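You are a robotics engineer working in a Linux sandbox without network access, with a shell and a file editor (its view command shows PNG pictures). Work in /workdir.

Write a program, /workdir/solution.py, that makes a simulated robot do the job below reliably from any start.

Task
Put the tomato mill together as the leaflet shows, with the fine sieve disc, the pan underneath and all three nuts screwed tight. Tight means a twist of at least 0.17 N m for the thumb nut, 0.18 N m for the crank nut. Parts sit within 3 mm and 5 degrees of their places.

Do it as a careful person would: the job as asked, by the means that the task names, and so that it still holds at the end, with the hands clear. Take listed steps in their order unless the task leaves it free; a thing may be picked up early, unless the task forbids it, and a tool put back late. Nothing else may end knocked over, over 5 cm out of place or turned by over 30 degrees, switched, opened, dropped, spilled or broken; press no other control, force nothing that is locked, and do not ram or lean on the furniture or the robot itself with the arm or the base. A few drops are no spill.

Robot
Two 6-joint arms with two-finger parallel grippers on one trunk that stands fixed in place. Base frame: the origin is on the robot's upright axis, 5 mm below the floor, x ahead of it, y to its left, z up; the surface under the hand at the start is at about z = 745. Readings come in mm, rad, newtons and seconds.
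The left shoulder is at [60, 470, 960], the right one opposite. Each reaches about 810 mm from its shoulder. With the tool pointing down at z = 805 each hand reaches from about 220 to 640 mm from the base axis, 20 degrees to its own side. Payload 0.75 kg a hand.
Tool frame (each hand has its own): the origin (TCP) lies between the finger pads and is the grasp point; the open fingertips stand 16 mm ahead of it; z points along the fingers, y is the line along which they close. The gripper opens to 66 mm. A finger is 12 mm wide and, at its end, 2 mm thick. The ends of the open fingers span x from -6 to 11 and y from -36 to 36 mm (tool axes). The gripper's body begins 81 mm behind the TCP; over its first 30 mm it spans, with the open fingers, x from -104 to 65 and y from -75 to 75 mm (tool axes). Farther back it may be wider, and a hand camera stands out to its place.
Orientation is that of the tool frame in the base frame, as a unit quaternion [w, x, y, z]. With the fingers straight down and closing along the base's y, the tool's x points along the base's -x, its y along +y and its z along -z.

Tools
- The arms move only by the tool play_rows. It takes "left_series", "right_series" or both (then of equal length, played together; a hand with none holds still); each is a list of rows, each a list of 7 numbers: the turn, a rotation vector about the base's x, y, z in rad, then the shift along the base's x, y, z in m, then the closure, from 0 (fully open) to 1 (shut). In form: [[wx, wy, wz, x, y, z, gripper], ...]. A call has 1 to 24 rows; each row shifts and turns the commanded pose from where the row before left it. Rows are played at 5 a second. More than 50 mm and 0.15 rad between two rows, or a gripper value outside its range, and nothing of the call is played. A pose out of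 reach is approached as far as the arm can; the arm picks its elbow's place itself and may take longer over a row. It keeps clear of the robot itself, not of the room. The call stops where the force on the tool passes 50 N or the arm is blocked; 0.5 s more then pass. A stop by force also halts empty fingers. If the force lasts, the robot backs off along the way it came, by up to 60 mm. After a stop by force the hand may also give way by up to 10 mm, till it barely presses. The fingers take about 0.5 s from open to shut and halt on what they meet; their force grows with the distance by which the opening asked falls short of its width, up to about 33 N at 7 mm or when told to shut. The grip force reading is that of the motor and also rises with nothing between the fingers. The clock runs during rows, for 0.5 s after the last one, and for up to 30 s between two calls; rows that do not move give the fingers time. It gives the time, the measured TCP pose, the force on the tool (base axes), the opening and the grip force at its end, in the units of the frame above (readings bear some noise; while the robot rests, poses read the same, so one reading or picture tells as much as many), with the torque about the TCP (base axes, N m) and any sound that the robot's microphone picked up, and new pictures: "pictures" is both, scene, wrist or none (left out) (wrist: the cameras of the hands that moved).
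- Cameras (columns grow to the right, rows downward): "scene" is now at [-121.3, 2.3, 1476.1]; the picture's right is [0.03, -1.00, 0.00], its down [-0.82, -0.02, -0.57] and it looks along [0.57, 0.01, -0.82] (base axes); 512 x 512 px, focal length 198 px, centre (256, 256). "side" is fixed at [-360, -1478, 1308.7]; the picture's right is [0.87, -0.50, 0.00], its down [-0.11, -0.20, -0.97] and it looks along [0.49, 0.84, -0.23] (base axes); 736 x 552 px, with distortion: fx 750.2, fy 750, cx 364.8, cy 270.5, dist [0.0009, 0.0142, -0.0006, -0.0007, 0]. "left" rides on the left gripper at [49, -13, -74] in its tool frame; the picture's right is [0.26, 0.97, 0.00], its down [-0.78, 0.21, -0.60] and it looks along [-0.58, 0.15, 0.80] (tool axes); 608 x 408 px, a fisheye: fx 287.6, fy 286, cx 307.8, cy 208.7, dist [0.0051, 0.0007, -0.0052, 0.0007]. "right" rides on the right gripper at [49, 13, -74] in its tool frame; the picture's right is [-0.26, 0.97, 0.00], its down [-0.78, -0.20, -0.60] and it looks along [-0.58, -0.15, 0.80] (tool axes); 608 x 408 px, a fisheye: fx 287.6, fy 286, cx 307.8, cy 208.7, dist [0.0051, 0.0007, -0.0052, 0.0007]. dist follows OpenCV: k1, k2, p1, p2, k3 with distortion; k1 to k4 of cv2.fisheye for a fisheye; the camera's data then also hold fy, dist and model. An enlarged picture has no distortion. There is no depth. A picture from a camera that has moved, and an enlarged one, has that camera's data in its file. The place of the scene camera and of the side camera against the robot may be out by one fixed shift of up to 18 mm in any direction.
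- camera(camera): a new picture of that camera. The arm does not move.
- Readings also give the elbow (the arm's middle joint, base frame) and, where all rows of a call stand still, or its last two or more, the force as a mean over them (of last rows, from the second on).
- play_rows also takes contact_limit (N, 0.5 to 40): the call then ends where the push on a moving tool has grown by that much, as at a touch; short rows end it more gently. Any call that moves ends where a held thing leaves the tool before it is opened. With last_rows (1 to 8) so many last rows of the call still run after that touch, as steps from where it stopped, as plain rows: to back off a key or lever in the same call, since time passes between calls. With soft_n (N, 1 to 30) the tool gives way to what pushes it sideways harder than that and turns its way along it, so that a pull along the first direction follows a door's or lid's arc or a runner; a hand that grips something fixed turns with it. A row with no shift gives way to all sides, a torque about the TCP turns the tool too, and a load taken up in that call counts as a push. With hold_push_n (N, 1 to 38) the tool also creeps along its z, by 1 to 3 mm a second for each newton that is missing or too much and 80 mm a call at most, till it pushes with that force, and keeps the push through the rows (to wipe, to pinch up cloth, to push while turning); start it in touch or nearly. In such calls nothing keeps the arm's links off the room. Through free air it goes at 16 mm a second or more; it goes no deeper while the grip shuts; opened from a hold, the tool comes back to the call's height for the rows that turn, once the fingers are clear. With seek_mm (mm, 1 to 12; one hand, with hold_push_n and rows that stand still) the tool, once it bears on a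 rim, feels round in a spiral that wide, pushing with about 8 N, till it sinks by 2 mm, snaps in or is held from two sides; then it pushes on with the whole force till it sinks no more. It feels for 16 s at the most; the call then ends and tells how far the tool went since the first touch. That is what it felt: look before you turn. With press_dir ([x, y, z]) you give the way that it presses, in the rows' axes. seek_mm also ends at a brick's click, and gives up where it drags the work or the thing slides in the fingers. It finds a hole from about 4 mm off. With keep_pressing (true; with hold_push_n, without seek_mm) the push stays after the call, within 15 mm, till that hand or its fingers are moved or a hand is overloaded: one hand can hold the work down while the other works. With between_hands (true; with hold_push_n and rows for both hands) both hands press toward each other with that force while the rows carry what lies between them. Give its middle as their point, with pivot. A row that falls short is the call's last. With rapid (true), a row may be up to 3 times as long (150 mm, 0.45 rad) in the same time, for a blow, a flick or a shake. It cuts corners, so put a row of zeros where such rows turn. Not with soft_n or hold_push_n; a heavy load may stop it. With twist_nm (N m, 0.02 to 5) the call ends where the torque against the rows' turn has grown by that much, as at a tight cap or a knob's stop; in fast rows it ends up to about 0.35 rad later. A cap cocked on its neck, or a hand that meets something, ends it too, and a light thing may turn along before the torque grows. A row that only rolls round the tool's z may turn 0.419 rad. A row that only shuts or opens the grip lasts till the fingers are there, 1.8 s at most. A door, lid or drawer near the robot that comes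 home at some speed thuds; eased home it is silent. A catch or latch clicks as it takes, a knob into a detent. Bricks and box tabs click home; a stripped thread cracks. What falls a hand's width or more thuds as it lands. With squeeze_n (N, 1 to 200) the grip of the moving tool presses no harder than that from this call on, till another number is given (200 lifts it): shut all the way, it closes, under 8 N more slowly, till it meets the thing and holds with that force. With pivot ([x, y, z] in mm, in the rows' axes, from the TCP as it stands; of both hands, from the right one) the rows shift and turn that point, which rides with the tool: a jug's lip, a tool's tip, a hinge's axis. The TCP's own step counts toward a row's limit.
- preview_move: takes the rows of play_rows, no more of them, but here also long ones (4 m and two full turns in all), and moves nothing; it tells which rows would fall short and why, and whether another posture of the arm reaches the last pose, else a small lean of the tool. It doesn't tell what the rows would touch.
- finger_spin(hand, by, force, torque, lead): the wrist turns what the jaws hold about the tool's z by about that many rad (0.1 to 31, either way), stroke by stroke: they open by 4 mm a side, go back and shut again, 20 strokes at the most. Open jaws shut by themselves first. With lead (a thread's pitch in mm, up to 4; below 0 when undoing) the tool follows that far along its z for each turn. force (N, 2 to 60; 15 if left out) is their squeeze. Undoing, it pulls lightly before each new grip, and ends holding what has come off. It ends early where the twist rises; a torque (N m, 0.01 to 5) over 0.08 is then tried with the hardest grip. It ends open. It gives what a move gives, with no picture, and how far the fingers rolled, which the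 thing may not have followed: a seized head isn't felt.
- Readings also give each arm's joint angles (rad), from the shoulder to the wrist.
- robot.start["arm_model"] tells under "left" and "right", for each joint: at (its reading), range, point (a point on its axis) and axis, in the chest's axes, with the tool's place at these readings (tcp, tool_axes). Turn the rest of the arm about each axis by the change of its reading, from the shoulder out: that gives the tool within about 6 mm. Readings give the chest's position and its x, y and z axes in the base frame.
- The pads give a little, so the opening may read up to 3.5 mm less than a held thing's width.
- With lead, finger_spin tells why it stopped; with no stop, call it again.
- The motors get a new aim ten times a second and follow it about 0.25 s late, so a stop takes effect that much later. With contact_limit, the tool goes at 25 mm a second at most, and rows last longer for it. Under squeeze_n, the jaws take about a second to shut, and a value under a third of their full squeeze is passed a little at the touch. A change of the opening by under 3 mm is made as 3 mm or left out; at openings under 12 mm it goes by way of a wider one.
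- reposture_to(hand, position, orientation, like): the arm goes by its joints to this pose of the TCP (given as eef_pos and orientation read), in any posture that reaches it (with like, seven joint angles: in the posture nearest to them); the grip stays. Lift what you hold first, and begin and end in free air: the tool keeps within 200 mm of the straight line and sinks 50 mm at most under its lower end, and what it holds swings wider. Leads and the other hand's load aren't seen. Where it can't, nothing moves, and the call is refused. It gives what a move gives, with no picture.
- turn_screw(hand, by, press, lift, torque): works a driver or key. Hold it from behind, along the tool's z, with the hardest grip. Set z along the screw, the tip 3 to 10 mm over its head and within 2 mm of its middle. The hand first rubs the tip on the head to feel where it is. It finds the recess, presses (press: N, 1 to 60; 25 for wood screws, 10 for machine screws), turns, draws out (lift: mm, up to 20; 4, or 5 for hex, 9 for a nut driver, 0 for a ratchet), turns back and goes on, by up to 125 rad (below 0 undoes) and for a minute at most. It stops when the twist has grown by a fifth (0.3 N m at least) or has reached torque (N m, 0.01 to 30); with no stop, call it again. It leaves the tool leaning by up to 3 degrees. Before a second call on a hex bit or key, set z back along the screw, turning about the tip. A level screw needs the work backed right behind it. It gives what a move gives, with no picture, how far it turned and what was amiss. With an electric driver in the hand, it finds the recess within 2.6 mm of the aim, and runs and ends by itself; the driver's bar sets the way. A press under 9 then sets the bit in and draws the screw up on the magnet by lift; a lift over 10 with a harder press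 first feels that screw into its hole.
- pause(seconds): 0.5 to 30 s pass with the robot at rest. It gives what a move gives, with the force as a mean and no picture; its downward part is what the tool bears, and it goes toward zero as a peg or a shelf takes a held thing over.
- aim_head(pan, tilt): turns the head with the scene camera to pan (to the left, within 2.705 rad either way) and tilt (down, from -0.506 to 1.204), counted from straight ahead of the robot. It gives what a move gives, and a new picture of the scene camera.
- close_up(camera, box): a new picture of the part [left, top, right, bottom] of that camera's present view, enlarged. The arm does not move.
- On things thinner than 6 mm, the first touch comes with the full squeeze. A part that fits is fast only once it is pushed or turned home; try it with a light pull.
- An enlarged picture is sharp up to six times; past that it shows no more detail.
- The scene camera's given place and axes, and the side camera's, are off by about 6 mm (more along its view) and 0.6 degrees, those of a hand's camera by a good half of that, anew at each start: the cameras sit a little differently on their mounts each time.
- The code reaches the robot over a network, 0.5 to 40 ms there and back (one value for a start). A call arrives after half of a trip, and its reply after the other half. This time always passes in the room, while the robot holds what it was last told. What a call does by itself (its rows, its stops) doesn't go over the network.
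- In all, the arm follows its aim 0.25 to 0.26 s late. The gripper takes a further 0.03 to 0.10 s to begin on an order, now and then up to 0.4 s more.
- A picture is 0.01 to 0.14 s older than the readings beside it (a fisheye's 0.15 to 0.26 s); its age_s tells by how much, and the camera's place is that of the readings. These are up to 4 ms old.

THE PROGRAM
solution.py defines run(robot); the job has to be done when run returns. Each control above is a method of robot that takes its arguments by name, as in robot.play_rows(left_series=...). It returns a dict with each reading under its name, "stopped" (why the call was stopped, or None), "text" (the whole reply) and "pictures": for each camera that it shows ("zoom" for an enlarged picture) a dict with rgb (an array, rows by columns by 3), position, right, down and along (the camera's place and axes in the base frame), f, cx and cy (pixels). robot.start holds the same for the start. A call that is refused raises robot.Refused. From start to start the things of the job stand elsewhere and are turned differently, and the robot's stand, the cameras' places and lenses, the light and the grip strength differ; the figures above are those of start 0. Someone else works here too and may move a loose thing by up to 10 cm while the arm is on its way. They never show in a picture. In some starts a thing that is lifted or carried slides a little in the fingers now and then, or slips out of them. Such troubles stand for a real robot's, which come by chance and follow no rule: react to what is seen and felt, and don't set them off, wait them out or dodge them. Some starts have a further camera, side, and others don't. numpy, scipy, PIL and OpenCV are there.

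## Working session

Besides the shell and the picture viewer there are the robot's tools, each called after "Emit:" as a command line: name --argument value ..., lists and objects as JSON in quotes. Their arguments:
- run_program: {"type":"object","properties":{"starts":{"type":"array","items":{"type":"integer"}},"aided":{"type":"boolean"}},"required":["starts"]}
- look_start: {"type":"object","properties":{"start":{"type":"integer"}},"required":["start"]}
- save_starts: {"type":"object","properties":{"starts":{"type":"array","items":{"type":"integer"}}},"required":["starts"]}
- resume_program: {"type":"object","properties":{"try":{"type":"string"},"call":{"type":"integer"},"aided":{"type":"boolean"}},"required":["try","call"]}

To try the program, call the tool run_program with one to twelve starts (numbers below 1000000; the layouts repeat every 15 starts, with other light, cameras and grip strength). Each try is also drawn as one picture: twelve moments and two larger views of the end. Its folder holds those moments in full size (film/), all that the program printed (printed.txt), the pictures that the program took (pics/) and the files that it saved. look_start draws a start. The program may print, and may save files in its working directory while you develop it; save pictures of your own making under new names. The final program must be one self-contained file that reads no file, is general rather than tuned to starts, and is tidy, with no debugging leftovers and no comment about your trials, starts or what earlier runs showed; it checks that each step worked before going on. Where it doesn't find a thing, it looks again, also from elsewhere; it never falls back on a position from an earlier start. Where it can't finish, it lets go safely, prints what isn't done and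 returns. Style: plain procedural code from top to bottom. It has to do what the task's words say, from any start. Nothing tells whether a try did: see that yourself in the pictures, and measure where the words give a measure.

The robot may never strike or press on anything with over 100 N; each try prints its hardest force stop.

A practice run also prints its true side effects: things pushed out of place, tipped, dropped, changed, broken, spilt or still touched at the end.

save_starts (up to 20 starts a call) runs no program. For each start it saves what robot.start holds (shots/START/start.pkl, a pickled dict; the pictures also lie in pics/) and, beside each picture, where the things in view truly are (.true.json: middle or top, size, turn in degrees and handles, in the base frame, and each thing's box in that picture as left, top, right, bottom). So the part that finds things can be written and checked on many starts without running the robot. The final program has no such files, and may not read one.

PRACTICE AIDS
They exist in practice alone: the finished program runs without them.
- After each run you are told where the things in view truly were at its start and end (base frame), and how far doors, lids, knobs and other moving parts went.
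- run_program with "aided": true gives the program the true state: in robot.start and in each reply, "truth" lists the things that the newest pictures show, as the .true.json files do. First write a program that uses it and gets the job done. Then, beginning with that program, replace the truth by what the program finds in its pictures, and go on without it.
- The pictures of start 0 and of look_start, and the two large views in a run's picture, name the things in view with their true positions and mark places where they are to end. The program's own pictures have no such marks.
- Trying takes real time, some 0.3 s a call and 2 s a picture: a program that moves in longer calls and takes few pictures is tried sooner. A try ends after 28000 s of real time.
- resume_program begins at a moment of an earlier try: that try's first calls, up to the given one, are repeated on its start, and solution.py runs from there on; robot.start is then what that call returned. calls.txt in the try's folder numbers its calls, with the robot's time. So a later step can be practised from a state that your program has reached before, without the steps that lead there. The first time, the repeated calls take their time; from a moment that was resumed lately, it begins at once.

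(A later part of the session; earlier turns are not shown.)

Emit:
run_program --starts '[32,33,34,35,36,37,38,39,40,41,42,43]'

```text
start 32: the program ran to its end; ended at 1606 s after 1280 calls; force stops 0; side effects: none; picture: runs/041_start32/film.png
truly, at the start (base frame, mm): mill frame middle [585.0, 72.0, 816.0], turned -92.0 degrees; catch pan middle [546.0, 432.0, 766.0], turned -86.0 degrees; fine sieve disc middle [469.0, 276.0, 753.0], turned -86.0 degrees; paddle rotor middle [627.0, -131.0, 798.0], turned -81.0 degrees; coil spring middle [672.0, -258.0, 760.0], turned -81.0 degrees; cross bar middle [538.0, -198.0, 757.0], turned -81.0 degrees; crank middle [619.0, -228.0, 763.0], turned -81.0 degrees; thumb nut middle [466.0, -138.0, 750.0], turned -81.0 degrees; thumb nut middle [476.0, -204.0, 750.0], turned -81.0 degrees; crank nut middle [488.0, -274.0, 752.0], turned -81.0 degrees; crank board middle [571.0, -193.0, 747.0], turned -81.0 degrees; pan board middle [535.0, 356.0, 739.0], turned -86.0 degrees; coarse sieve disc middle [613.0, 285.0, 755.0], turned -86.0 degrees
truly, at the end (base frame, mm): mill frame middle [284.0, -49.0, 816.0], turned 172.0 degrees; catch pan middle [288.0, -13.0, 765.0], turned 172.0 degrees; fine sieve disc middle [283.0, -49.0, 818.0], turned -135.0 degrees; paddle rotor middle [283.0, -48.0, 864.0], turned 164.0 degrees; coil spring middle [283.0, -49.0, 862.0], turned 153.0 degrees; cross bar middle [284.0, -48.0, 884.0], turned 172.0 degrees; crank middle [290.0, -20.0, 911.0], turned 167.0 degrees; thumb nut middle [370.0, -61.0, 894.0], turned -143.0 degrees; thumb nut middle [198.0, -37.0, 894.0], turned -111.0 degrees; crank nut middle [284.0, -48.0, 912.0], turned -96.0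 degrees; checked towel middle [558.0, -524.0, 756.0], its own corners [[529.0, -518.0, 735.0], [648.0, -462.0, 735.0], [664.0, -551.0, 735.0], [421.0, -633.0, 735.0]], 23% lying open; pan board middle [535.0, 356.0, 739.0], turned -86.0 degrees
Trying again, as the pan is not where it was expected.
Trying again, as the pan does not sit in its place.
TIGHT [0.28, 0.3, 0.35] 0.51
TIGHT [0.32, 0.33, 0.35] 0.16
TIGHT [0.29, 0.3, 0.31] 0.22
real 2843 cpu 145

start 33: the program ran to its end; ended at 1540 s after 1273 calls; force stops 0; side effects: none; picture: runs/041_start33/film.png
truly, at the start (base frame, mm): mill frame middle [519.0, 34.0, 818.0], turned -90.0 degrees; catch pan middle [561.0, 381.0, 766.0], turned -90.0 degrees; fine sieve disc middle [475.0, 242.0, 753.0], turned -90.0 degrees; paddle rotor middle [567.0, -179.0, 799.0], turned -89.0 degrees; coil spring middle [593.0, -313.0, 761.0], turned -89.0 degrees; cross bar middle [467.0, -233.0, 758.0], turned -89.0 degrees; crank middle [544.0, -276.0, 763.0], turned -89.0 degrees; thumb nut middle [404.0, -162.0, 751.0], turned -89.0 degrees; thumb nut middle [405.0, -229.0, 751.0], turned -89.0 degrees; crank nut middle [406.0, -301.0, 752.0], turned -89.0 degrees; crank board middle [501.0, -233.0, 748.0], turned -89.0 degrees; checked towel middle [509.0, -568.0, 757.0], its own corners [[481.0, -560.0, 736.0], [603.0, -513.0, 736.0], [613.0, -602.0, 736.0], [366.0, -668.0, 736.0]], 23% lying open
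truly, at the end (base frame, mm): mill frame middle [293.0, -43.0, 818.0], turned 161.0 degrees; catch pan middle [305.0, -8.0, 765.0], turned 161.0 degrees; fine sieve disc middle [292.0, -43.0, 819.0], turned -147.0 degrees; paddle rotor middle [292.0, -43.0, 866.0], turned 159.0 degrees; coil spring middle [292.0, -43.0, 865.0], turned 169.0 degrees; cross bar middle [293.0, -42.0, 886.0], turned 161.0 degrees; crank middle [303.0, -15.0, 914.0], turned 160.0 degrees; thumb nut middle [210.0, -15.0, 897.0], turned 13.0 degrees; thumb nut middle [377.0, -71.0, 897.0], turned 5.0 degrees; crank nut middle [293.0, -42.0, 914.0], turned 49.0 degrees; checked towel middle [509.0, -568.0, 757.0], its own corners [[481.0, -560.0, 736.0], [603.0, -513.0, 736.0], [613.0, -602.0, 736.0], [366.0, -668.0, 736.0]], 23% lying open; pan board middle [546.0, 311.0, 739.0], turned -90.0 degrees
Trying again, as the pan does not sit in its place.
Trying again, as the thumb nut is not where it was expected.
TIGHT [0.28, 0.28, 0.29] 0.51
TIGHT [0.29, 0.3, 0.31] 0.18
TIGHT [0.12, 0.13, 0.14] 0.52
TIGHT [0.32, 0.32, 0.32] 0.23
real 2768 cpu 141

start 34: the program ran to its end; ended at 1470 s after 1185 calls; force stops 0; side effects: none; picture: runs/041_start34/film.png
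truly, at the start (base frame, mm): mill frame middle [618.0, 81.0, 823.0], turned -104.0 degrees; catch pan middle [629.0, 422.0, 772.0], turned -96.0 degrees; fine sieve disc middle [538.0, 290.0, 759.0], turned -96.0 degrees; paddle rotor middle [613.0, -138.0, 804.0], turned -91.0 degrees; coil spring middle [634.0, -271.0, 766.0], turned -91.0 degrees; cross bar middle [512.0, -189.0, 763.0], turned -91.0 degrees; crank middle [587.0, -233.0, 769.0], turned -91.0 degrees; thumb nut middle [452.0, -117.0, 756.0], turned -91.0 degrees; thumb nut middle [451.0, -183.0, 756.0], turned -91.0 degrees; crank nut middle [449.0, -254.0, 758.0], turned -91.0 degrees; crank board middle [545.0, -189.0, 753.0], turned -91.0 degrees; checked towel middle [484.0, -517.0, 762.0], its own corners [[456.0, -507.0, 741.0], [583.0, -472.0, 741.0], [584.0, -562.0, 741.0], [331.0, -602.0, 741.0]], 23% lying open; pan board middle [609.0, 354.0, 745.0], turned -96.0 degrees
truly, at the end (base frame, mm): mill frame middle [279.0, -63.0, 823.0], turned 180.0 degrees; catch pan middle [279.0, -24.0, 771.0], turned -180.0 degrees; fine sieve disc middle [278.0, -64.0, 824.0], turned -148.0 degrees; paddle rotor middle [278.0, -64.0, 870.0], turned 173.0 degrees; coil spring middle [278.0, -64.0, 869.0], turned 179.0 degrees; cross bar middle [279.0, -64.0, 890.0], turned 180.0 degrees; crank middle [279.0, -35.0, 918.0], turned 178.0 degrees; thumb nut middle [192.0, -63.0, 900.0], turned 159.0 degrees; thumb nut middle [366.0, -63.0, 900.0], turned 145.0 degrees; crank nut middle [278.0, -64.0, 918.0], turned -174.0 degrees; checked towel middle [484.0, -517.0, 762.0], its own corners [[456.0, -507.0, 741.0], [583.0, -472.0, 741.0], [584.0, -562.0, 741.0], [331.0, -602.0, 741.0]], 23%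 lying open
TIGHT [0.31, 0.32, 0.32] 0.44
TIGHT [0.28, 0.3, 0.31] 0.32
TIGHT [0.3, 0.31, 0.34] 0.38
real 2599 cpu 134

start 35: the program ran to its end; ended at 2278 s after 1544 calls; force stops 0; side effects: none; picture: runs/041_start35/film.png
truly, at the start (base frame, mm): mill frame middle [523.0, -68.0, 823.0], turned -98.0 degrees; catch pan middle [605.0, 281.0, 770.0], turned -99.0 degrees; fine sieve disc middle [496.0, 143.0, 756.0], turned -99.0 degrees; paddle rotor middle [564.0, -278.0, 804.0], turned -101.0 degrees; coil spring middle [563.0, -418.0, 765.0], turned -101.0 degrees; cross bar middle [452.0, -312.0, 761.0], turned -101.0 degrees; crank middle [521.0, -370.0, 767.0], turned -101.0 degrees; thumb nut middle [403.0, -227.0, 754.0], turned -101.0 degrees; thumb nut middle [390.0, -295.0, 754.0], turned -101.0 degrees; crank nut middle [376.0, -368.0, 756.0], turned -101.0 degrees; crank board middle [486.0, -318.0, 751.0], turned -101.0 degrees; pan board middle [579.0, 208.0, 742.0], turned -99.0 degrees; coarse sieve disc middle [641.0, 121.0, 757.0], turned -99.0 degrees; checked towel middle [416.0, -657.0, 759.0], its own corners [[389.0, -645.0, 738.0], [517.0, -616.0, 738.0], [514.0, -706.0, 738.0], [260.0, -735.0, 738.0]], 23% lying open
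truly, at the end (base frame, mm): mill frame middle [283.0, -50.0, 823.0], turned 175.0 degrees; catch pan middle [286.0, -12.0, 769.0], turned 175.0 degrees; fine sieve disc middle [282.0, -51.0, 825.0], turned -131.0 degrees; paddle rotor middle [283.0, -50.0, 873.0], turned 172.0 degrees; coil spring middle [283.0, -51.0, 872.0], turned -159.0 degrees; cross bar middle [284.0, -50.0, 894.0], turned 175.0 degrees; crank middle [286.0, -20.0, 922.0], turned 174.0 degrees; thumb nut middle [192.0, -42.0, 905.0], turned 2.0 degrees; thumb nut middle [374.0, -58.0, 905.0], turned -8.0 degrees; crank nut middle [283.0, -50.0, 923.0], turned 37.0 degrees; checked towel middle [416.0, -657.0, 759.0], its own corners [[389.0, -645.0, 738.0], [517.0, -616.0, 738.0], [514.0, -706.0, 738.0], [260.0, -735.0, 738.0]], 23% lying open; crank board middle [486.0, -318.0, 751.0], turned -101.0 degrees
Trying again, as the left arm stopped: stopped in row 9 (left hand): the held thing left the tool; the commanded pose is now the measured one.
Trying again, as the pan does not sit in its place.
Trying again, as the rotor does not sit in the fingers as it should.
Trying again, as the rotor does not sit in the fingers as it should.
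Trying again, as the rotor is not where it was expected.
Trying again, as the right arm stopped: stopped in row 3 (right hand): the held thing left the tool; the commanded pose is now the measured one.
TIGHT [0.29, 0.3, 0.32] 0.12
TIGHT [0.31, 0.32, 0.33] 0.11
Trying again, as the crank nut is not where it was expected.
TIGHT [0.3, 0.3, 0.31] 0.08
real 4035 cpu 925

start 36: the program ran to its end; ended at 1753 s after 1345 calls; force stops 1, the hardest at 50 N; side effects: none; picture: runs/041_start36/film.png
truly, at the start (base frame, mm): mill frame middle [572.0, 63.0, 821.0], turned -85.0 degrees; catch pan middle [559.0, 423.0, 770.0], turned -86.0 degrees; fine sieve disc middle [488.0, 265.0, 757.0], turned -86.0 degrees; paddle rotor middle [624.0, -128.0, 802.0], turned -79.0 degrees; coil spring middle [674.0, -254.0, 764.0], turned -79.0 degrees; cross bar middle [536.0, -199.0, 761.0], turned -79.0 degrees; crank middle [619.0, -226.0, 767.0], turned -79.0 degrees; thumb nut middle [461.0, -142.0, 754.0], turned -79.0 degrees; thumb nut middle [474.0, -207.0, 754.0], turned -79.0 degrees; crank nut middle [489.0, -277.0, 756.0], turned -79.0 degrees; crank board middle [569.0, -193.0, 751.0], turned -79.0 degrees
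truly, at the end (base frame, mm): mill frame middle [291.0, -49.0, 821.0], turned 164.0 degrees; catch pan middle [301.0, -13.0, 769.0], turned 164.0 degrees; fine sieve disc middle [290.0, -49.0, 822.0], turned -120.0 degrees; paddle rotor middle [290.0, -48.0, 868.0], turned 160.0 degrees; coil spring middle [290.0, -49.0, 867.0], turned 171.0 degrees; cross bar middle [291.0, -48.0, 888.0], turned 164.0 degrees; crank middle [299.0, -21.0, 916.0], turned 162.0 degrees; thumb nut middle [207.0, -25.0, 899.0], turned -54.0 degrees; thumb nut middle [375.0, -73.0, 899.0], turned -79.0 degrees; crank nut middle [290.0, -48.0, 916.0], turned -26.0 degrees; checked towel middle [579.0, -534.0, 760.0], its own corners [[550.0, -528.0, 739.0], [668.0, -471.0, 739.0], [685.0, -560.0, 739.0], [443.0, -644.0, 739.0]], 23% lying open; pan board middle [550.0, 346.0, 743.0], turned -86.0 degrees
Trying again, as the left arm stopped: stopped in row 15 (left hand): the force on the tool passed its limit at 50 N (the readings are from after the stop); the commanded pose is now the measured one.
Trying again, as the pan does not sit in its place.
TIGHT [0.24, 0.31, 0.36] 0.04
TIGHT [0.28, 0.32, 0.35] 0.15
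TIGHT [0.27, 0.31, 0.32] 0.08
real 2869 cpu 154

start 37: the program ran to its end; ended at 1895 s after 1234 calls; force stops 0; side effects: none; picture: runs/041_start37/film.png
truly, at the start (base frame, mm): mill frame middle [491.0, 132.0, 821.0], turned -80.0 degrees; catch pan middle [462.0, 503.0, 770.0], turned -77.0 degrees; fine sieve disc middle [414.0, 330.0, 757.0], turned -77.0 degrees; paddle rotor middle [634.0, -30.0, 802.0], turned -77.0 degrees; coil spring middle [685.0, -154.0, 765.0], turned -77.0 degrees; cross bar middle [548.0, -102.0, 761.0], turned -77.0 degrees; crank middle [631.0, -127.0, 767.0], turned -77.0 degrees; thumb nut middle [473.0, -46.0, 755.0], turned -77.0 degrees; thumb nut middle [487.0, -111.0, 755.0], turned -77.0 degrees; crank nut middle [503.0, -180.0, 756.0], turned -77.0 degrees; crank board middle [580.0, -95.0, 752.0], turned -77.0 degrees; pan board middle [465.0, 422.0, 743.0], turned -77.0 degrees
truly, at the end (base frame, mm): mill frame middle [282.0, -45.0, 821.0], turned 170.0 degrees; catch pan middle [288.0, -10.0, 769.0], turned 171.0 degrees; fine sieve disc middle [282.0, -45.0, 822.0], turned -125.0 degrees; paddle rotor middle [281.0, -46.0, 868.0], turned -67.0 degrees; coil spring middle [281.0, -46.0, 867.0], turned -68.0 degrees; cross bar middle [282.0, -45.0, 888.0], turned 170.0 degrees; crank middle [641.0, -85.0, 758.0], turned 82.0 degrees; thumb nut middle [368.0, -59.0, 898.0], turned -34.0 degrees; thumb nut middle [197.0, -30.0, 898.0], turned 7.0 degrees; crank nut middle [500.0, -182.0, 756.0], turned -77.0 degrees; pan board middle [465.0, 422.0, 743.0], turned -77.0 degrees; coarse sieve disc middle [552.0, 361.0, 759.0], turned -77.0 degrees; checked towel middle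 [626.0, -442.0, 761.0], its own corners [[596.0, -441.0, 740.0], [705.0, -367.0, 740.0], [735.0, -453.0, 740.0], [508.0, -572.0, 740.0]], 23% lying open
Trying again, as the pan does not sit in its place.
TIGHT [0.28, 0.3, 0.31] 0.14
TIGHT [0.28, 0.32, 0.37] 0.16
Trying again, as the right arm stopped: stopped in row 11 (right hand): the held thing left the tool; the commanded pose is now the measured one.
Trying again, as the crank cannot be taken as it lies.
Trying again, as the crank cannot be taken as it lies.
Trying again, as the crank cannot be taken as it lies.
Trying again, as the crank cannot be taken as it lies.
Trying again, as the crank cannot be taken as it lies.
Giving up, as a step failed again and again. Not done: crank, knob to the front, crank nut.
real 2847 cpu 358

start 38: the program ran to its end; ended at 1643 s after 1315 calls; force stops 0; side effects: none; picture: runs/041_start38/film.png
truly, at the start (base frame, mm): mill frame middle [509.0, -12.0, 819.0], turned -96.0 degrees; catch pan middle [573.0, 339.0, 768.0], turned -92.0 degrees; fine sieve disc middle [488.0, 203.0, 754.0], turned -92.0 degrees; paddle rotor middle [602.0, -211.0, 800.0], turned -93.0 degrees; coil spring middle [618.0, -348.0, 761.0], turned -93.0 degrees; cross bar middle [496.0, -258.0, 758.0], turned -93.0 degrees; crank middle [571.0, -307.0, 764.0], turned -93.0 degrees; thumb nut middle [438.0, -182.0, 751.0], turned -93.0 degrees; thumb nut middle [434.0, -250.0, 751.0], turned -93.0 degrees; crank nut middle [429.0, -323.0, 752.0], turned -93.0 degrees; crank board middle [530.0, -260.0, 748.0], turned -93.0 degrees; coarse sieve disc middle [622.0, 198.0, 756.0], turned -92.0 degrees; pan board middle [557.0, 270.0, 740.0], turned -92.0 degrees
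truly, at the end (base frame, mm): mill frame middle [288.0, -56.0, 819.0], turned 170.0 degrees; catch pan middle [294.0, -19.0, 766.0], turned 169.0 degrees; fine sieve disc middle [287.0, -57.0, 821.0], turned -132.0 degrees; paddle rotor middle [287.0, -57.0, 868.0], turned 164.0 degrees; coil spring middle [287.0, -57.0, 866.0], turned -179.0 degrees; cross bar middle [288.0, -57.0, 888.0], turned 170.0 degrees; crank middle [293.0, -28.0, 916.0], turned 168.0 degrees; thumb nut middle [200.0, -41.0, 899.0], turned -126.0 degrees; thumb nut middle [376.0, -71.0, 899.0], turned 150.0 degrees; crank nut middle [287.0, -57.0, 917.0], turned -112.0 degrees; checked towel middle [491.0, -607.0, 757.0], its own corners [[463.0, -598.0, 735.0], [587.0, -555.0, 735.0], [594.0, -645.0, 735.0], [345.0, -702.0, 736.0]], 23% lying open
Trying again, as the pan does not sit in its place.
Trying again, as the pan does not sit in its place.
TIGHT [0.26, 0.3, 0.3] 0.15
TIGHT [0.28, 0.3, 0.32] 0.22
TIGHT [0.28, 0.3, 0.33] 0.46
real 2909 cpu 145

start 39: the program ran to its end; ended at 1648 s after 1298 calls; force stops 0; side effects: none; picture: runs/041_start39/film.png
truly, at the start (base frame, mm): mill frame middle [526.0, 62.0, 822.0], turned -93.0 degrees; catch pan middle [550.0, 414.0, 770.0], turned -88.0 degrees; fine sieve disc middle [468.0, 259.0, 757.0], turned -88.0 degrees; paddle rotor middle [609.0, -138.0, 803.0], turned -88.0 degrees; coil spring middle [636.0, -272.0, 765.0], turned -88.0 degrees; cross bar middle [509.0, -193.0, 761.0], turned -88.0 degrees; crank middle [587.0, -234.0, 767.0], turned -88.0 degrees; thumb nut middle [445.0, -123.0, 755.0], turned -88.0 degrees; thumb nut middle [447.0, -190.0, 755.0], turned -88.0 degrees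; crank nut middle [449.0, -262.0, 756.0], turned -88.0 degrees; pan board middle [537.0, 337.0, 743.0], turned -88.0 degrees; coarse sieve disc middle [614.0, 264.0, 759.0], turned -88.0 degrees
truly, at the end (base frame, mm): mill frame middle [286.0, -48.0, 822.0], turned 164.0 degrees; catch pan middle [296.0, -12.0, 769.0], turned 164.0 degrees; fine sieve disc middle [286.0, -49.0, 823.0], turned -134.0 degrees; paddle rotor middle [287.0, -48.0, 870.0], turned 160.0 degrees; coil spring middle [287.0, -49.0, 869.0], turned 172.0 degrees; cross bar middle [287.0, -48.0, 890.0], turned 164.0 degrees; crank middle [296.0, -20.0, 918.0], turned 162.0 degrees; thumb nut middle [201.0, -24.0, 901.0], turned 10.0 degrees; thumb nut middle [372.0, -72.0, 901.0], turned -64.0 degrees; crank nut middle [287.0, -48.0, 919.0], turned -24.0 degrees; checked towel middle [535.0, -542.0, 760.0], its own corners [[506.0, -536.0, 739.0], [627.0, -483.0, 739.0], [640.0, -573.0, 739.0], [396.0, -648.0, 739.0]], 23% lying open; pan board middle [537.0, 337.0, 743.0], turned -88.0 degrees
Trying again, as the pan does not sit in its place.
Trying again, as the pan does not sit in its place.
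TIGHT [0.29, 0.32, 0.35] 0.08
TIGHT [0.14, 0.3, 0.3] 0.02
TIGHT [0.27, 0.33, 0.35] 0.03
real 2769 cpu 151

start 40: the program ran to its end; ended at 1523 s after 1214 calls; force stops 0; side effects: none; picture: runs/041_start40/film.png
truly, at the start (base frame, mm): mill frame middle [547.0, 6.0, 824.0], turned -88.0 degrees; catch pan middle [589.0, 349.0, 772.0], turned -92.0 degrees; fine sieve disc middle [504.0, 203.0, 759.0], turned -92.0 degrees; paddle rotor middle [639.0, -221.0, 805.0], turned -93.0 degrees; coil spring middle [657.0, -356.0, 767.0], turned -93.0 degrees; cross bar middle [537.0, -269.0, 763.0], turned -93.0 degrees; crank middle [611.0, -315.0, 769.0], turned -93.0 degrees; thumb nut middle [478.0, -194.0, 757.0], turned -93.0 degrees; thumb nut middle [475.0, -261.0, 757.0], turned -93.0 degrees; crank nut middle [471.0, -332.0, 758.0], turned -93.0 degrees; crank board middle [570.0, -270.0, 754.0], turned -93.0 degrees; checked towel middle [510.0, -602.0, 763.0], its own corners [[482.0, -594.0, 741.0], [606.0, -550.0, 741.0], [613.0, -640.0, 741.0], [364.0, -698.0, 742.0]], 23% lying open; coarse sieve disc middle [638.0, 199.0, 761.0], turned -92.0 degrees; pan board middle [572.0, 275.0, 745.0], turned -92.0 degrees
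truly, at the end (base frame, mm): mill frame middle [296.0, -40.0, 824.0], turned 165.0 degrees; catch pan middle [307.0, -5.0, 771.0], turned 165.0 degrees; fine sieve disc middle [295.0, -40.0, 825.0], turned -131.0 degrees; paddle rotor middle [296.0, -39.0, 871.0], turned 158.0 degrees; coil spring middle [296.0, -40.0, 870.0], turned 153.0 degrees; cross bar middle [296.0, -39.0, 891.0], turned 165.0 degrees; crank middle [305.0, -12.0, 919.0], turned 162.0 degrees; thumb nut middle [380.0, -63.0, 902.0], turned 159.0 degrees; thumb nut middle [211.0, -17.0, 902.0], turned -163.0 degrees; crank nut middle [296.0, -39.0, 920.0], turned -162.0 degrees; checked towel middle [510.0, -602.0, 763.0], its own corners [[482.0, -594.0, 741.0], [606.0, -550.0, 741.0], [613.0, -640.0, 741.0], [364.0, -698.0, 742.0]], 23% lying open
TIGHT [0.28, 0.33, 0.34] 0.33
TIGHT [0.31, 0.32, 0.33] 0.2
TIGHT [0.31, 0.32, 0.33] 0.26
real 2699 cpu 128

start 41: the program ran to its end; ended at 1522 s after 1197 calls; force stops 0; side effects: none; picture: runs/041_start41/film.png
truly, at the start (base frame, mm): mill frame middle [589.0, -2.0, 825.0], turned -93.0 degrees; catch pan middle [594.0, 345.0, 774.0], turned -92.0 degrees; fine sieve disc middle [508.0, 196.0, 761.0], turned -92.0 degrees; paddle rotor middle [580.0, -213.0, 806.0], turned -97.0 degrees; coil spring middle [589.0, -348.0, 768.0], turned -97.0 degrees; cross bar middle [474.0, -253.0, 765.0], turned -97.0 degrees; crank middle [545.0, -305.0, 771.0], turned -97.0 degrees; thumb nut middle [421.0, -175.0, 758.0], turned -97.0 degrees; thumb nut middle [413.0, -242.0, 758.0], turned -97.0 degrees; crank nut middle [405.0, -313.0, 760.0], turned -97.0 degrees; crank board middle [508.0, -257.0, 755.0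], turned -97.0 degrees; pan board middle [577.0, 269.0, 747.0], turned -92.0 degrees; coarse sieve disc middle [641.0, 190.0, 763.0], turned -92.0 degrees
truly, at the end (base frame, mm): mill frame middle [284.0, -61.0, 825.0], turned 179.0 degrees; catch pan middle [285.0, -24.0, 773.0], turned 179.0 degrees; fine sieve disc middle [283.0, -61.0, 826.0], turned -131.0 degrees; paddle rotor middle [283.0, -61.0, 873.0], turned 172.0 degrees; coil spring middle [283.0, -60.0, 871.0], turned -178.0 degrees; cross bar middle [284.0, -61.0, 893.0], turned 179.0 degrees; crank middle [286.0, -32.0, 920.0], turned 175.0 degrees; thumb nut middle [372.0, -62.0, 903.0], turned 96.0 degrees; thumb nut middle [196.0, -60.0, 903.0], turned 137.0 degrees; crank nut middle [283.0, -61.0, 921.0], turned 154.0 degrees; checked towel middle [510.0, -608.0, 764.0], its own corners [[482.0, -599.0, 743.0], [606.0, -556.0, 743.0], [612.0, -646.0, 743.0], [363.0, -703.0, 743.0]], 23% lying open; crank board middle [508.0, -257.0, 755.0], turned -97.0 degrees
Trying again, as the pan is not where it was expected.
Trying again, as the pan does not sit in its place.
TIGHT [0.28, 0.34, 0.36] 0.09
TIGHT [0.27, 0.3, 0.31] 0.12
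TIGHT [0.31, 0.31, 0.33] 0.14
real 2616 cpu 166

start 42: the program ran to its end; ended at 915 s after 497 calls; force stops 9, the hardest at 50 N; side effects: mill rotor is still touched; picture: runs/041_start42/film.png
truly, at the start (base frame, mm): mill frame middle [637.0, 63.0, 833.0], turned -92.0 degrees; catch pan middle [625.0, 417.0, 780.0], turned -94.0 degrees; fine sieve disc middle [526.0, 277.0, 767.0], turned -94.0 degrees; paddle rotor middle [614.0, -142.0, 814.0], turned -92.0 degrees; coil spring middle [634.0, -280.0, 775.0], turned -92.0 degrees; cross bar middle [509.0, -192.0, 771.0], turned -92.0 degrees; crank middle [586.0, -239.0, 777.0], turned -92.0 degrees; thumb nut middle [448.0, -116.0, 764.0], turned -92.0 degrees; thumb nut middle [446.0, -185.0, 764.0], turned -92.0 degrees; crank nut middle [443.0, -258.0, 766.0], turned -92.0 degrees; crank board middle [544.0, -193.0, 762.0], turned -92.0 degrees; pan board middle [604.0, 345.0, 753.0], turned -94.0 degrees; coarse sieve disc middle [674.0, 266.0, 769.0], turned -94.0 degrees
truly, at the end (base frame, mm): mill frame middle [290.0, -44.0, 833.0], turned 169.0 degrees; catch pan middle [296.0, -5.0, 779.0], turned 169.0 degrees; fine sieve disc middle [291.0, -44.0, 835.0], turned -134.0 degrees; paddle rotor middle [607.0, -130.0, 810.0], turned -98.0 degrees; coil spring middle [615.0, -289.0, 775.0], turned -91.0 degrees; cross bar middle [489.0, -203.0, 771.0], turned -91.0 degrees; crank middle [566.0, -249.0, 777.0], turned -91.0 degrees; thumb nut middle [427.0, -128.0, 764.0], turned -91.0 degrees; thumb nut middle [425.0, -197.0, 764.0], turned -91.0 degrees; crank nut middle [424.0, -271.0, 766.0], turned -91.0 degrees; crank board middle [523.0, -204.0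, 762.0], turned -91.0 degrees; coarse sieve disc middle [674.0, 266.0, 769.0], turned -94.0 degrees; pan board middle [604.0, 345.0, 753.0], turned -94.0 degrees; checked towel middle [507.0, -529.0, 770.0], its own corners [[479.0, -520.0, 749.0], [605.0, -481.0, 749.0], [608.0, -571.0, 749.0], [357.0, -619.0, 749.0]], 23% lying open
Trying again, as the left arm stopped: stopped in row 23 (left hand): the force on the tool passed its limit at 50 N (the readings are from after the stop); the commanded pose is now the measured one.
Trying again, as the pan does not sit in its place.
Trying again, as the right arm stopped: stopped in row 5 (right hand): the force on the tool passed its limit at 50 N (the readings are from after the stop); the commanded pose is now the measured one.
Trying again, as the right arm stopped: stopped in row 19 (right hand): the force on the tool passed its limit at 50 N (the readings are from after the stop); the commanded pose is now the measured one.
Trying again, as the right arm stopped: stopped in row 16 (right hand): the force on the tool passed its limit at 50 N (the readings are from after the stop); the commanded pose is now the measured one.
Trying again, as the right arm stopped: stopped in row 24 (right hand): the force on the tool passed its limit at 50 N (the readings are from after the stop); the commanded pose is now the measured one.
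Trying again, as the rotor is not where it was expected.
Trying again, as the right arm stopped: stopped in row 6 (right hand): the force on the tool passed its limit at 50 N (the readings are from after the stop); the commanded pose is now the measured one.
Giving up, as a step failed again and again. Not done: rotor, spring, cross bar, first thumb nut, second thumb nut, crank, knob to the front, crank nut.
While clearing away, the right arm stopped: stopped in row 24 (right hand): the force on the tool passed its limit at 50 N (the readings are from after the stop); the commanded pose is now the measured one.
While clearing away, the right arm stopped: stopped in row 24 (right hand): the force on the tool passed its limit at 50 N (the readings are from after the stop); the commanded pose is now the measured one.
While clearing away, the right arm stopped: stopped in row 21 (right hand): the force on the tool passed its limit at 50 N (the readings are from after the stop); the commanded pose is now the measured one.
real 1207 cpu 158

start 43: the program ran to its end; ended at 1614 s after 1261 calls; force stops 0; side effects: none; picture: runs/041_start43/film.png
truly, at the start (base frame, mm): mill frame middle [616.0, 108.0, 831.0], turned -89.0 degrees; catch pan middle [600.0, 460.0, 779.0], turned -92.0 degrees; fine sieve disc middle [509.0, 317.0, 766.0], turned -92.0 degrees; paddle rotor middle [606.0, -100.0, 812.0], turned -86.0 degrees; coil spring middle [640.0, -234.0, 773.0], turned -86.0 degrees; cross bar middle [508.0, -160.0, 770.0], turned -86.0 degrees; crank middle [588.0, -199.0, 776.0], turned -86.0 degrees; thumb nut middle [440.0, -91.0, 763.0], turned -86.0 degrees; thumb nut middle [444.0, -159.0, 763.0], turned -86.0 degrees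; crank nut middle [449.0, -232.0, 765.0], turned -86.0 degrees; crank board middle [542.0, -158.0, 760.0], turned -86.0 degrees
truly, at the end (base frame, mm): mill frame middle [286.0, -59.0, 831.0], turned 168.0 degrees; catch pan middle [293.0, -22.0, 778.0], turned 168.0 degrees; fine sieve disc middle [285.0, -59.0, 833.0], turned -140.0 degrees; paddle rotor middle [285.0, -59.0, 880.0], turned 159.0 degrees; coil spring middle [285.0, -59.0, 879.0], turned 173.0 degrees; cross bar middle [286.0, -58.0, 901.0], turned 168.0 degrees; crank middle [293.0, -30.0, 929.0], turned 164.0 degrees; thumb nut middle [374.0, -77.0, 911.0], turned 15.0 degrees; thumb nut middle [198.0, -41.0, 911.0], turned -173.0 degrees; crank nut middle [285.0, -58.0, 929.0], turned 160.0 degrees; checked towel middle [520.0, -490.0, 769.0], its own corners [[492.0, -482.0, 748.0], [615.0, -438.0, 748.0], [622.0, -528.0, 748.0], [373.0, -586.0, 748.0]], 23% lying open; pan board middle [582.0, 387.0, 752.0], turned -92.0 degrees
TIGHT [0.29, 0.31, 0.36] 0.13
TIGHT [0.28, 0.3, 0.33] 0.02
TIGHT [0.26, 0.27, 0.28] 0.51
TIGHT [0.3, 0.3, 0.31] 0.07
real 2902 cpu 139
```

```bash
cd /workdir; grep -n -A70 'FITTED disc' runs/041_start42/out.txt | cut -c1-190
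```

```text
86:347   FITTED disc [-0.1 0.8 78.1 yaw 55.0 tilt 0.2 -0.0] [-0.8  0.  -0.2]
87-354   see rotor [95] 0.85 0.85 0.85 [616.0 -139.6 760.2 yaw -1.5 tilt 0.0 0.1]
88-356   see rotor [95, 96] 0.81 0.81 0.81 0.81 [615.9 -139.6 760.6 yaw -1.4 tilt -0.0 0.1]
89-356   see rotor [96] 0.84 [616.2 -139.4 760.4 yaw -1.3 tilt 0.0 0.2]
90-362   at grip rotor 25 [ 0.58  0.9   0.93 -0.16  0.89  0.01] [ 0.4 -0.2  0.6]
91-366 Trying again, as the right arm stopped: stopped in row 5 (right hand): the force on the tool passed its limit at 50 N (the readings are from after the stop); the commanded pose is now
92-367 Trying again, as the right arm stopped: stopped in row 19 (right hand): the force on the tool passed its limit at 50 N (the readings are from after the stop); the commanded pose is no
93-368 Trying again, as the right arm stopped: stopped in row 16 (right hand): the force on the tool passed its limit at 50 N (the readings are from after the stop); the commanded pose is no
94-369 Trying again, as the right arm stopped: stopped in row 24 (right hand): the force on the tool passed its limit at 50 N (the readings are from after the stop); the commanded pose is no
95-398   lowered 0.7 [-1.7 -0.4] 2
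96-420   search frame [(0.61, [291, -43], 0), (0.12, [238, -15], 0), (0.04, [242, 85], 0)]
97-420   see frame [97] 0.83 [291.2 -43.2 746.5 yaw -100.5 tilt 0.1 0.0]
98-420   see frame [97] 0.83 [291.6 -43.2 746.2 yaw -100.5 tilt 0.0 0.0]
99-421   see frame [103] 0.83 0.83 [291.6 -43.2 746.3 yaw -100.5 tilt 0.0 0.0]
100-426   see frame [104] 0.71 0.72 [290.8 -44.3 746.3 yaw -100.5 tilt 0.1 0.0]
101-435   see rotor [105] 0.15 0.15 0.09 [601.3 -138.2 760.6 yaw -0.5 tilt -0.0 0.1]
102-435 Trying again, as the rotor is not where it was expected.
103-453   search frame [(0.61, [291, -43], 0), (0.13, [237, -15], 0), (0.03, [285, 86], 0)]
104-453   see frame [106] 0.84 [291.6 -43.2 746.3 yaw -100.5 tilt 0.0 0.0]
105-453   see frame [106] 0.84 [291.6 -43.2 746.2 yaw -100.5 tilt -0.0 0.0]
106-454   see frame [112] 0.82 0.83 [291.6 -43.2 746.3 yaw -100.5 tilt 0.0 0.0]
107-459   see frame [113] 0.72 0.72 [291.6 -43.4 746.3 yaw -100.5 tilt -0.0 0.0]
108-465   search rotor [(0.37, [530, -228], 0), (0.33, [476, -68], 0), (0.31, [528, -203], 0)]
109-465   search rotor [(0.74, [638, -130], 17), (0.74, [624, -127], 17), (0.48, [473, -149], 49)]
110-477   see rotor [120, 121] 0.83 0.83 [634.6 -129.8 754.5 yaw -9.6 tilt -1.2 17.6]
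111-477   inspect rotor [120, 121] 0.83 0.0 [634.6 -129.8 754.5 yaw -9.6 tilt -1.2 17.6] 18
112-483   see rotor [122] 0.87 0.87 0.87 [634.3 -129.4 754.6 yaw -9.2 tilt -1.1 17.5]
113-485   see rotor [122, 123] 0.83 0.83 0.84 0.82 [634.7 -129.5 754.3 yaw -9.7 tilt -1.0 17.6]
114-485   see rotor [123] 0.83 [634.7 -129.7 754.4 yaw -10.1 tilt -1.0 17.7]
115-489   at grip rotor 45 [ 0.6   0.96  0.9  -0.13  0.71 -0.44] [ 0.4  0.5 -0.7]
116-494 Trying again, as the right arm stopped: stopped in row 6 (right hand): the force on the tool passed its limit at 50 N (the readings are from after the stop); the commanded pose is no
117-494 Giving up, as a step failed again and again. Not done: rotor, spring, cross bar, first thumb nut, second thumb nut, crank, knob to the front, crank nut.
118-495 While clearing away, the right arm stopped: stopped in row 24 (right hand): the force on the tool passed its limit at 50 N (the readings are from after the stop); the commanded pose 
119-496 While clearing away, the right arm stopped: stopped in row 24 (right hand): the force on the tool passed its limit at 50 N (the readings are from after the stop); the commanded pose 
120-497 While clearing away, the right arm stopped: stopped in row 21 (right hand): the force on the tool passed its limit at 50 N (the readings are from after the stop); the commanded pose 
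121-497 real 1207 cpu 158
```

View /workdir/runs/041_start42/film.png

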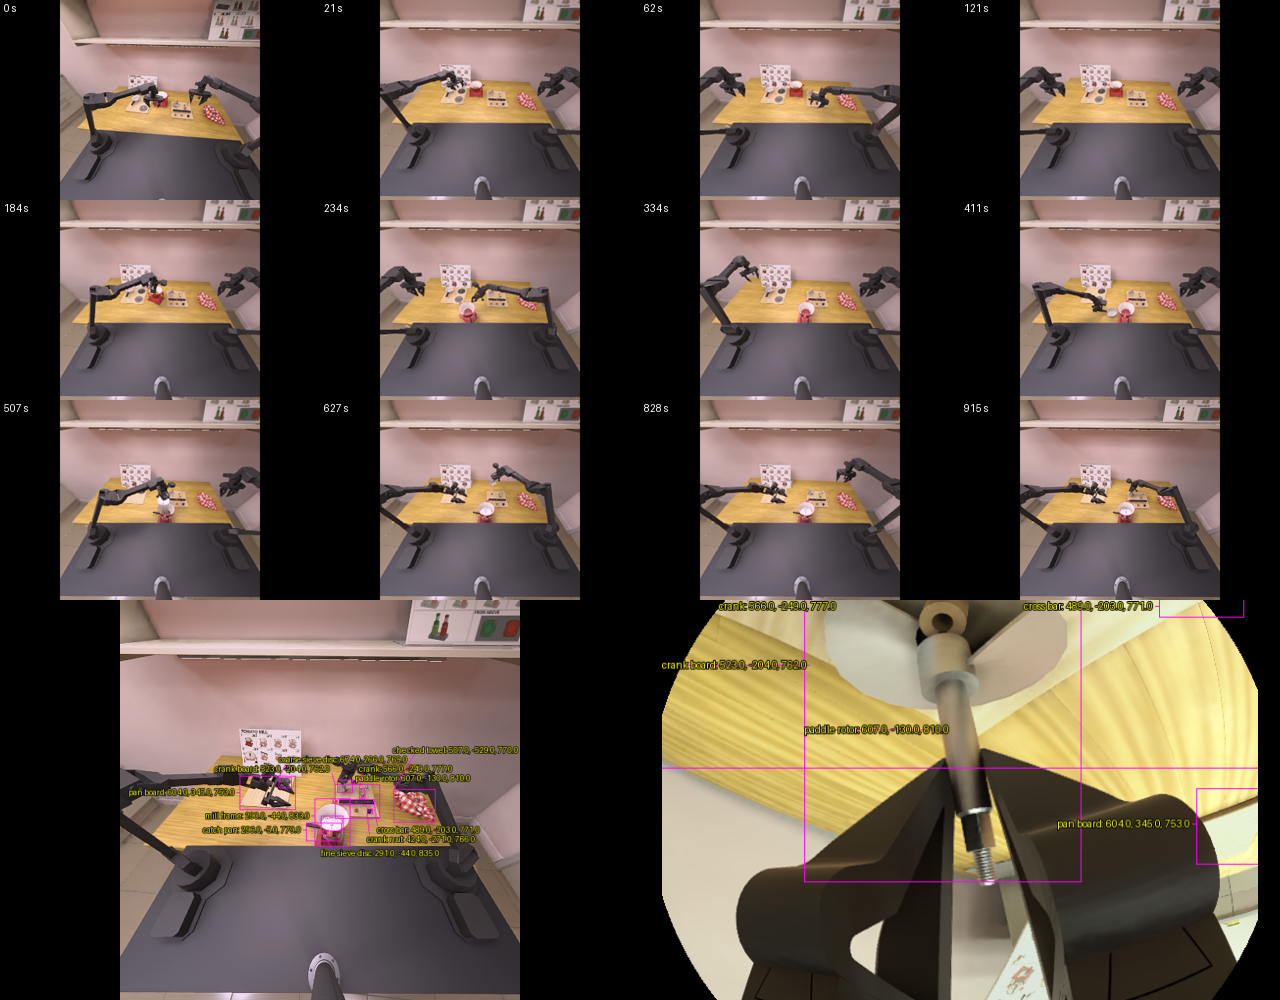

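```bash
cd /workdir && cat dev/trace.py; python3 dev/trace.py runs/041_start42 right 350 400 | cut -c1-220; python3 dev/trace.py runs/041_start42 right 489 498 | cut -c1-220
```

```text
import sys,pickle
exec(open('src/10_arm.py').read())
np.set_printoptions(precision=1,suppress=True,linewidth=200,floatmode='fixed')
run,h,a,b=sys.argv[1],sys.argv[2],int(sys.argv[3]),int(sys.argv[4])
L=pickle.load(open(run+'/log.pkl','rb'))
def pose(r): S['now']=r;return read_pose(h)
P=pose(L[0][2])
for i,(n,kw,r) in enumerate(L):
    if h+'_eef_pos' not in r: continue
    T=pose(r)
    if a<=i<=b and (h+'_series' in kw or n!='play_rows'):
        C=P
        for row in kw.get(h+'_series',[]): C=stepped(C,np.array(row[:6])*[1,1,1,1000,1000,1000])
        print(i,len(kw.get(h+'_series',[])),'dc',np.round((inverse(h,C)-inverse(h,P))*1000).astype(int),'dq',np.round((inverse(h,T)-inverse(h,P))*1000).astype(int),T[:3,3],'q12',inverse(h,T)[1:3].round(2).tolist(),'F',r[h+'_ft_force'],r[h+'_wrist_torque'][2],r[h+'_finger_gap'],(r['stopped'] or '')[:60])
    P=T
350 24 dc [-523  180 -215   17 -388 1019] dq [-503  170 -228  -32 -361 1051] [ 573.7 -142.3  992.9] q12 [0.66, 0.86] F [-13.9, -9.7, -3.5] -0.03 66.0 
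351 2 dc [-22   6  -9   0 -15  43] dq [-23   5  -9   0 -23  46] [ 586.0 -150.8  995.1] q12 [0.67, 0.85] F [-1.9, -1.9, 1.4] 0.0 66.0 
352 9 dc [  -2   41  248    1 -276    9] dq [  -1   32  254    0 -283   10] [ 582.8 -148.9  901.7] q12 [0.7, 1.11] F [2.1, 1.4, 4.2] -0.01 66.0 
353 1 dc [0 0 0 0 0 0] dq [0 0 0 0 0 0] [ 582.8 -148.9  901.7] q12 [0.7, 1.11] F [0.1, 1.2, 3.7] 0.01 66.0 
355 12 dc [   -1   109   -88   -17   -37 -1033] dq [   -5   109   -77    -2   -28 -1049] [ 598.2 -142.5  865.1] q12 [0.81, 1.03] F [-13.8, -9.2, 1.2] 0.0 66.0 
357 2 dc [0 0 0 0 0 0] dq [ 0  1 -3  3  3  1] [ 597.9 -142.1  865.1] q12 [0.81, 1.03] F [-13.5, -8.9, 0.6] 0.02 27.0 
358 10 dc [  1  89 -83  -4 -12   6] dq [ -1  89 -85  -3 -12   7] [ 610.6 -134.6  840.9] q12 [0.9, 0.94] F [-14.0, -9.2, 0.8] -0.05 27.0 
359 1 dc [ 1  0  0 -2  7 -3] dq [-1  3 -4  2  2 -4] [ 610.8 -134.6  840.0] q12 [0.9, 0.94] F [-7.1, -4.9, 1.1] 0.01 27.0 
360 1 dc [ 1  0 -5 -3  8  2] dq [ 1  0  0 -3  1  4] [ 610.8 -134.7  840.0] q12 [0.9, 0.94] F [-2.2, -2.2, 0.9] 0.03 27.0 
361 1 dc [ 1  0 -3 -1  8 -4] dq [ 0  0 -3 -8 12 -3] [ 610.3 -136.4  840.4] q12 [0.9, 0.93] F [-11.0, -8.2, 0.7] 0.02 27.0 
362 1 dc [ 1  0  0  8 -2  0] dq [ 2  1 -5  2  4  0] [ 610.1 -135.0  841.3] q12 [0.9, 0.93] F [-10.4, -6.9, 1.0] 0.06 27.0 
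363 2 dc [0 0 0 0 0 0] dq [-1  1 -1  5  1 -1] [ 609.9 -134.7  841.2] q12 [0.9, 0.93] F [-7.6, -5.1, 0.1] 0.01 11.4 
364 2 dc [0 0 0 0 0 0] dq [-1 -1  2  4 -2 -5] [ 610.0 -135.0  841.1] q12 [0.9, 0.93] F [-3.8, -3.2, 2.0] -0.04 11.2 
365 12 dc [ -3 -87 -71   6 122 -10] dq [  1   2 -71   4 123  -6] [ 606.1 -138.4  856.8] q12 [0.9, 0.86] F [20.8, 13.5, -18.5] 0.08 11.2 
366 24 dc [   3 -220  126   -9  -52   10] dq [-1 -1  7  2  0 -1] [ 605.0 -139.6  854.8] q12 [0.9, 0.87] F [0.1, 0.3, -1.9] 0.03 11.2 stopped in row 5 (right hand): the force on the tool passed 
367 24 dc [   2 -144   73   -6  -28    5] dq [  0 -13  29  -3  -9   1] [ 601.8 -142.1  853.3] q12 [0.89, 0.89] F [6.4, 5.0, 0.7] -0.06 11.2 stopped in row 19 (right hand): the force on the tool passed
368 24 dc [   2 -127   47   -4    7    2] dq [ 1 -5 20 -4  9 -1] [ 596.8 -145.7  848.6] q12 [0.89, 0.91] F [4.2, 3.0, 0.4] -0.05 11.2 stopped in row 16 (right hand): the force on the tool passed
369 24 dc [   2 -115   46   -3    3    2] dq [  1 -22  39  -6   3   4] [ 590.0 -150.5  848.2] q12 [0.86, 0.95] F [9.5, 7.1, 1.5] -0.07 11.2 stopped in row 24 (right hand): the force on the tool passed
370 24 dc [   2 -125    7   -1   43   -1] dq [  0 -86   4   4  49  -8] [ 587.5 -151.9  896.5] q12 [0.78, 0.96] F [21.3, 14.4, -6.1] -0.03 11.2 
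371 24 dc [   2 -123  -51   -1   92   -2] dq [   2  -87 -101   -1  120   -3] [ 588.2 -152.3  979.1] q12 [0.69, 0.86] F [4.9, 3.1, -10.5] 0.06 11.2 
372 16 dc [  -3   54  -31    8 -127    7] dq [  -1    9  -19    8 -126    3] [ 608.2 -135.8  992.2] q12 [0.7, 0.84] F [-11.6, -6.9, -5.8] -0.04 11.2 
373 24 dc [ -3  91  42  -1 -38   1] dq [ -4  78  55  -3 -56   6] [ 608.9 -137.7  925.6] q12 [0.78, 0.89] F [2.5, 1.1, -0.4] -0.07 11.2 
374 21 dc [ -1  73 -25  -1 -13   2] dq [ -1  69 -11   1 -14   0] [ 610.0 -137.2  886.4] q12 [0.85, 0.88] F [-9.7, -5.7, -2.3] -0.01 11.2 
375 1 dc [  2   1   7   0 -15   1] dq [ 0  4  0 -2 -1  1] [ 610.1 -137.3  883.9] q12 [0.85, 0.88] F [-10.9, -7.0, -2.6] 0.0 11.2 
376 1 dc [ 1  1  7  2 -8  0] dq [-1  3  0  2 -6 -3] [ 610.7 -136.8  882.3] q12 [0.85, 0.88] F [-9.8, -6.9, -2.0] -0.01 11.2 
377 1 dc [ 1  3  5  0 -4  2] dq [  0   0   2   0 -11   5] [ 611.7 -135.7  882.3] q12 [0.85, 0.88] F [2.0, 1.3, -0.7] -0.04 11.2 
378 1 dc [ 1  1  2 -1 14 -3] dq [ 1  3  1 -2 14  2] [ 609.2 -137.1  879.1] q12 [0.86, 0.88] F [-6.7, -3.6, -2.8] 0.05 11.2 
379 1 dc [  0   2   6   1 -13  -4] dq [ 0  3 -2  1  0 -3] [ 609.2 -137.0  877.7] q12 [0.86, 0.88] F [1.4, -0.3, 0.1] -0.04 11.2 
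380 1 dc [  0   3   4   0 -12  -1] dq [  0  -1  16   0 -26  -2] [ 609.8 -136.1  874.4] q12 [0.86, 0.9] F [-0.5, -0.5, -0.9] -0.02 11.2 
381 1 dc [ 0  1  5 -1 -6  2] dq [  0   1   5   0 -10   3] [ 610.3 -135.6  872.8] q12 [0.86, 0.9] F [2.1, 1.1, -0.1] -0.05 11.2 
382 1 dc [ 0  1  3 -1 -3 -1] dq [ 1  3  0 -2  0 -1] [ 610.1 -135.6  871.1] q12 [0.86, 0.9] F [1.6, 1.4, -0.6] 0.0 11.2 
383 1 dc [ 0  1  3  1 -5  0] dq [ 0  0  6 -1 -6  1] [ 609.9 -135.9  869.1] q12 [0.86, 0.91] F [0.0, -0.7, 0.5] -0.01 11.2 
384 1 dc [ 0  1  4  2 -8  0] dq [-1  5  1  4 -3 -4] [ 609.6 -135.8  865.7] q12 [0.87, 0.91] F [-0.7, -0.3, 0.0] -0.05 11.2 
385 1 dc [ 0  3  3 -4 -6  5] dq [ 1  4  1 -2 -8  3] [ 610.3 -135.1  863.6] q12 [0.87, 0.91] F [0.7, 0.9, -0.4] -0.03 11.2 
386 1 dc [ 0  4  1 -1 -2  1] dq [  0  -2  15   0 -11  -1] [ 609.1 -135.9  860.0] q12 [0.87, 0.93] F [1.5, 0.8, 0.1] -0.02 11.2 
387 1 dc [  0   2   5  -1 -14   2] dq [ 0  5  2  1 -3  0] [ 608.7 -136.1  856.5] q12 [0.88, 0.93] F [-4.8, -3.0, -0.7] -0.03 11.2 
388 1 dc [ 0  2  6 -2 -9  2] dq [ 0  4 -2 -2 -3  3] [ 609.3 -135.6  855.3] q12 [0.88, 0.93] F [-3.3, -1.9, -0.1] -0.03 11.2 
389 1 dc [ 0  4  2  0 -6 -1] dq [-1  2  2  2 -6 -3] [ 609.8 -135.5  853.8] q12 [0.88, 0.93] F [0.4, 0.7, -0.2] -0.04 11.2 
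390 1 dc [ 1  2  2 -2 -4  2] dq [ 1  4  0 -1 -5  2] [ 609.8 -135.0  851.3] q12 [0.89, 0.93] F [-4.4, -3.5, -0.2] -0.07 11.2 
391 1 dc [ 0  4  1 -1 -3  1] dq [ 1  2  2 -5 -5  8] [ 610.1 -135.0  849.7] q12 [0.89, 0.93] F [2.3, 1.1, 0.5] -0.04 11.2 
392 1 dc [-1  2  1  4 -1 -7] dq [ -1   0  10   3 -13  -7] [ 609.9 -135.1  846.9] q12 [0.89, 0.94] F [4.1, 3.2, -1.1] -0.04 11.2 
393 1 dc [ 0  2  2  0 -2  1] dq [ 0  0  3 -1 -6 -1] [ 609.9 -134.9  845.8] q12 [0.89, 0.94] F [6.1, 3.2, -1.7] -0.05 11.2 
394 1 dc [0 2 1 1 0 2] dq [-1  2  0  1  5 -3] [ 609.3 -135.8  844.4] q12 [0.89, 0.94] F [-10.2, -6.5, -3.4] 0.06 11.2 
395 1 dc [  0   2   4   0 -11   3] dq [ 0  2  1 -1 -3  3] [ 609.4 -135.9  843.1] q12 [0.89, 0.94] F [1.8, 0.5, -0.7] -0.05 11.2 
396 1 dc [ 0  2  4  1 -5  2] dq [  0  -1   9   0 -19   1] [ 610.2 -135.0  841.8] q12 [0.89, 0.95] F [7.4, 4.5, 2.4] -0.01 11.2 
397 1 dc [0 2 0 1 2 1] dq [ 0  1 -2 -1  1  2] [ 610.4 -134.9  841.7] q12 [0.89, 0.95] F [-5.0, -4.1, 1.5] 0.09 11.2 
398 1 dc [ 0  2  0  1  6 -2] dq [-1 -1  1  2 -1  0] [ 610.4 -135.0  841.7] q12 [0.89, 0.95] F [7.1, 3.7, 3.1] -0.01 11.2 
399 6 dc [ -6 -26   2  -2 -18  -4] dq [-1  0 -1  7  5 -1] [ 609.8 -135.1  841.8] q12 [0.89, 0.95] F [5.5, 3.6, -4.4] -0.03 11.2 
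400 2 dc [0 0 0 0 0 0] dq [ 0 -1 -1 -1 -5  2] [ 610.7 -134.2  843.1] q12 [0.89, 0.95] F [10.5, 7.0, -3.0] -0.04 23.4 
489 1 dc [ 2  0 -6 -2 10  5] dq [  4   3 -13 -10  15  14] [ 624.8 -100.0  828.5] q12 [0.96, 0.9] F [-15.2, -10.7, 0.9] -0.01 27.0 
490 2 dc [0 0 0 0 0 0] dq [ 1  1 -2 -4  4  6] [ 624.7 -100.2  828.6] q12 [0.96, 0.9] F [-16.6, -11.4, 2.5] 0.05 11.4 
491 2 dc [0 0 0 0 0 0] dq [0 0 0 0 0 0] [ 624.7 -100.2  828.6] q12 [0.96, 0.9] F [-13.7, -10.4, 1.9] 0.03 11.4 
492 24 dc [  1 -89 -47   0 106  -1] dq [  1   5 -66   8 123  -6] [ 620.6 -104.0  838.5] q12 [0.97, 0.83] F [18.7, 12.7, -19.8] 0.05 11.2 
493 1 dc [ 0 -5 -2  0  6  0] dq [-1 -2  3  4  2 -5] [ 619.8 -104.6  838.0] q12 [0.97, 0.84] F [22.3, 15.2, -19.8] 0.02 11.2 
494 24 dc [  1 -97  80  -1 -17   2] dq [ 0 -1  3 -4  4  7] [ 619.4 -105.9  837.7] q12 [0.97, 0.84] F [3.2, 1.9, -0.1] -0.03 11.2 stopped in row 6 (right hand): the force on the tool passed 
495 24 dc [  1 -91  45  -2  -2   2] dq [ 2 -8 25 -6  2  0] [ 614.7 -108.7  833.5] q12 [0.96, 0.86] F [7.9, 5.3, 0.1] -0.04 11.2 stopped in row 24 (right hand): the force on the tool passed
496 24 dc [  1 -93  44  -2   3   2] dq [  0 -18  30   2   7  -2] [ 609.1 -112.1  833.4] q12 [0.94, 0.89] F [6.9, 4.7, 0.4] -0.02 11.2 stopped in row 24 (right hand): the force on the tool passed
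497 24 dc [   1 -107   47   -2    7    2] dq [  1 -19  32  -2   3   2] [ 603.6 -115.5  833.3] q12 [0.92, 0.93] F [7.7, 4.4, 0.6] -0.03 11.2 stopped in row 21 (right hand): the force on the tool passed
```

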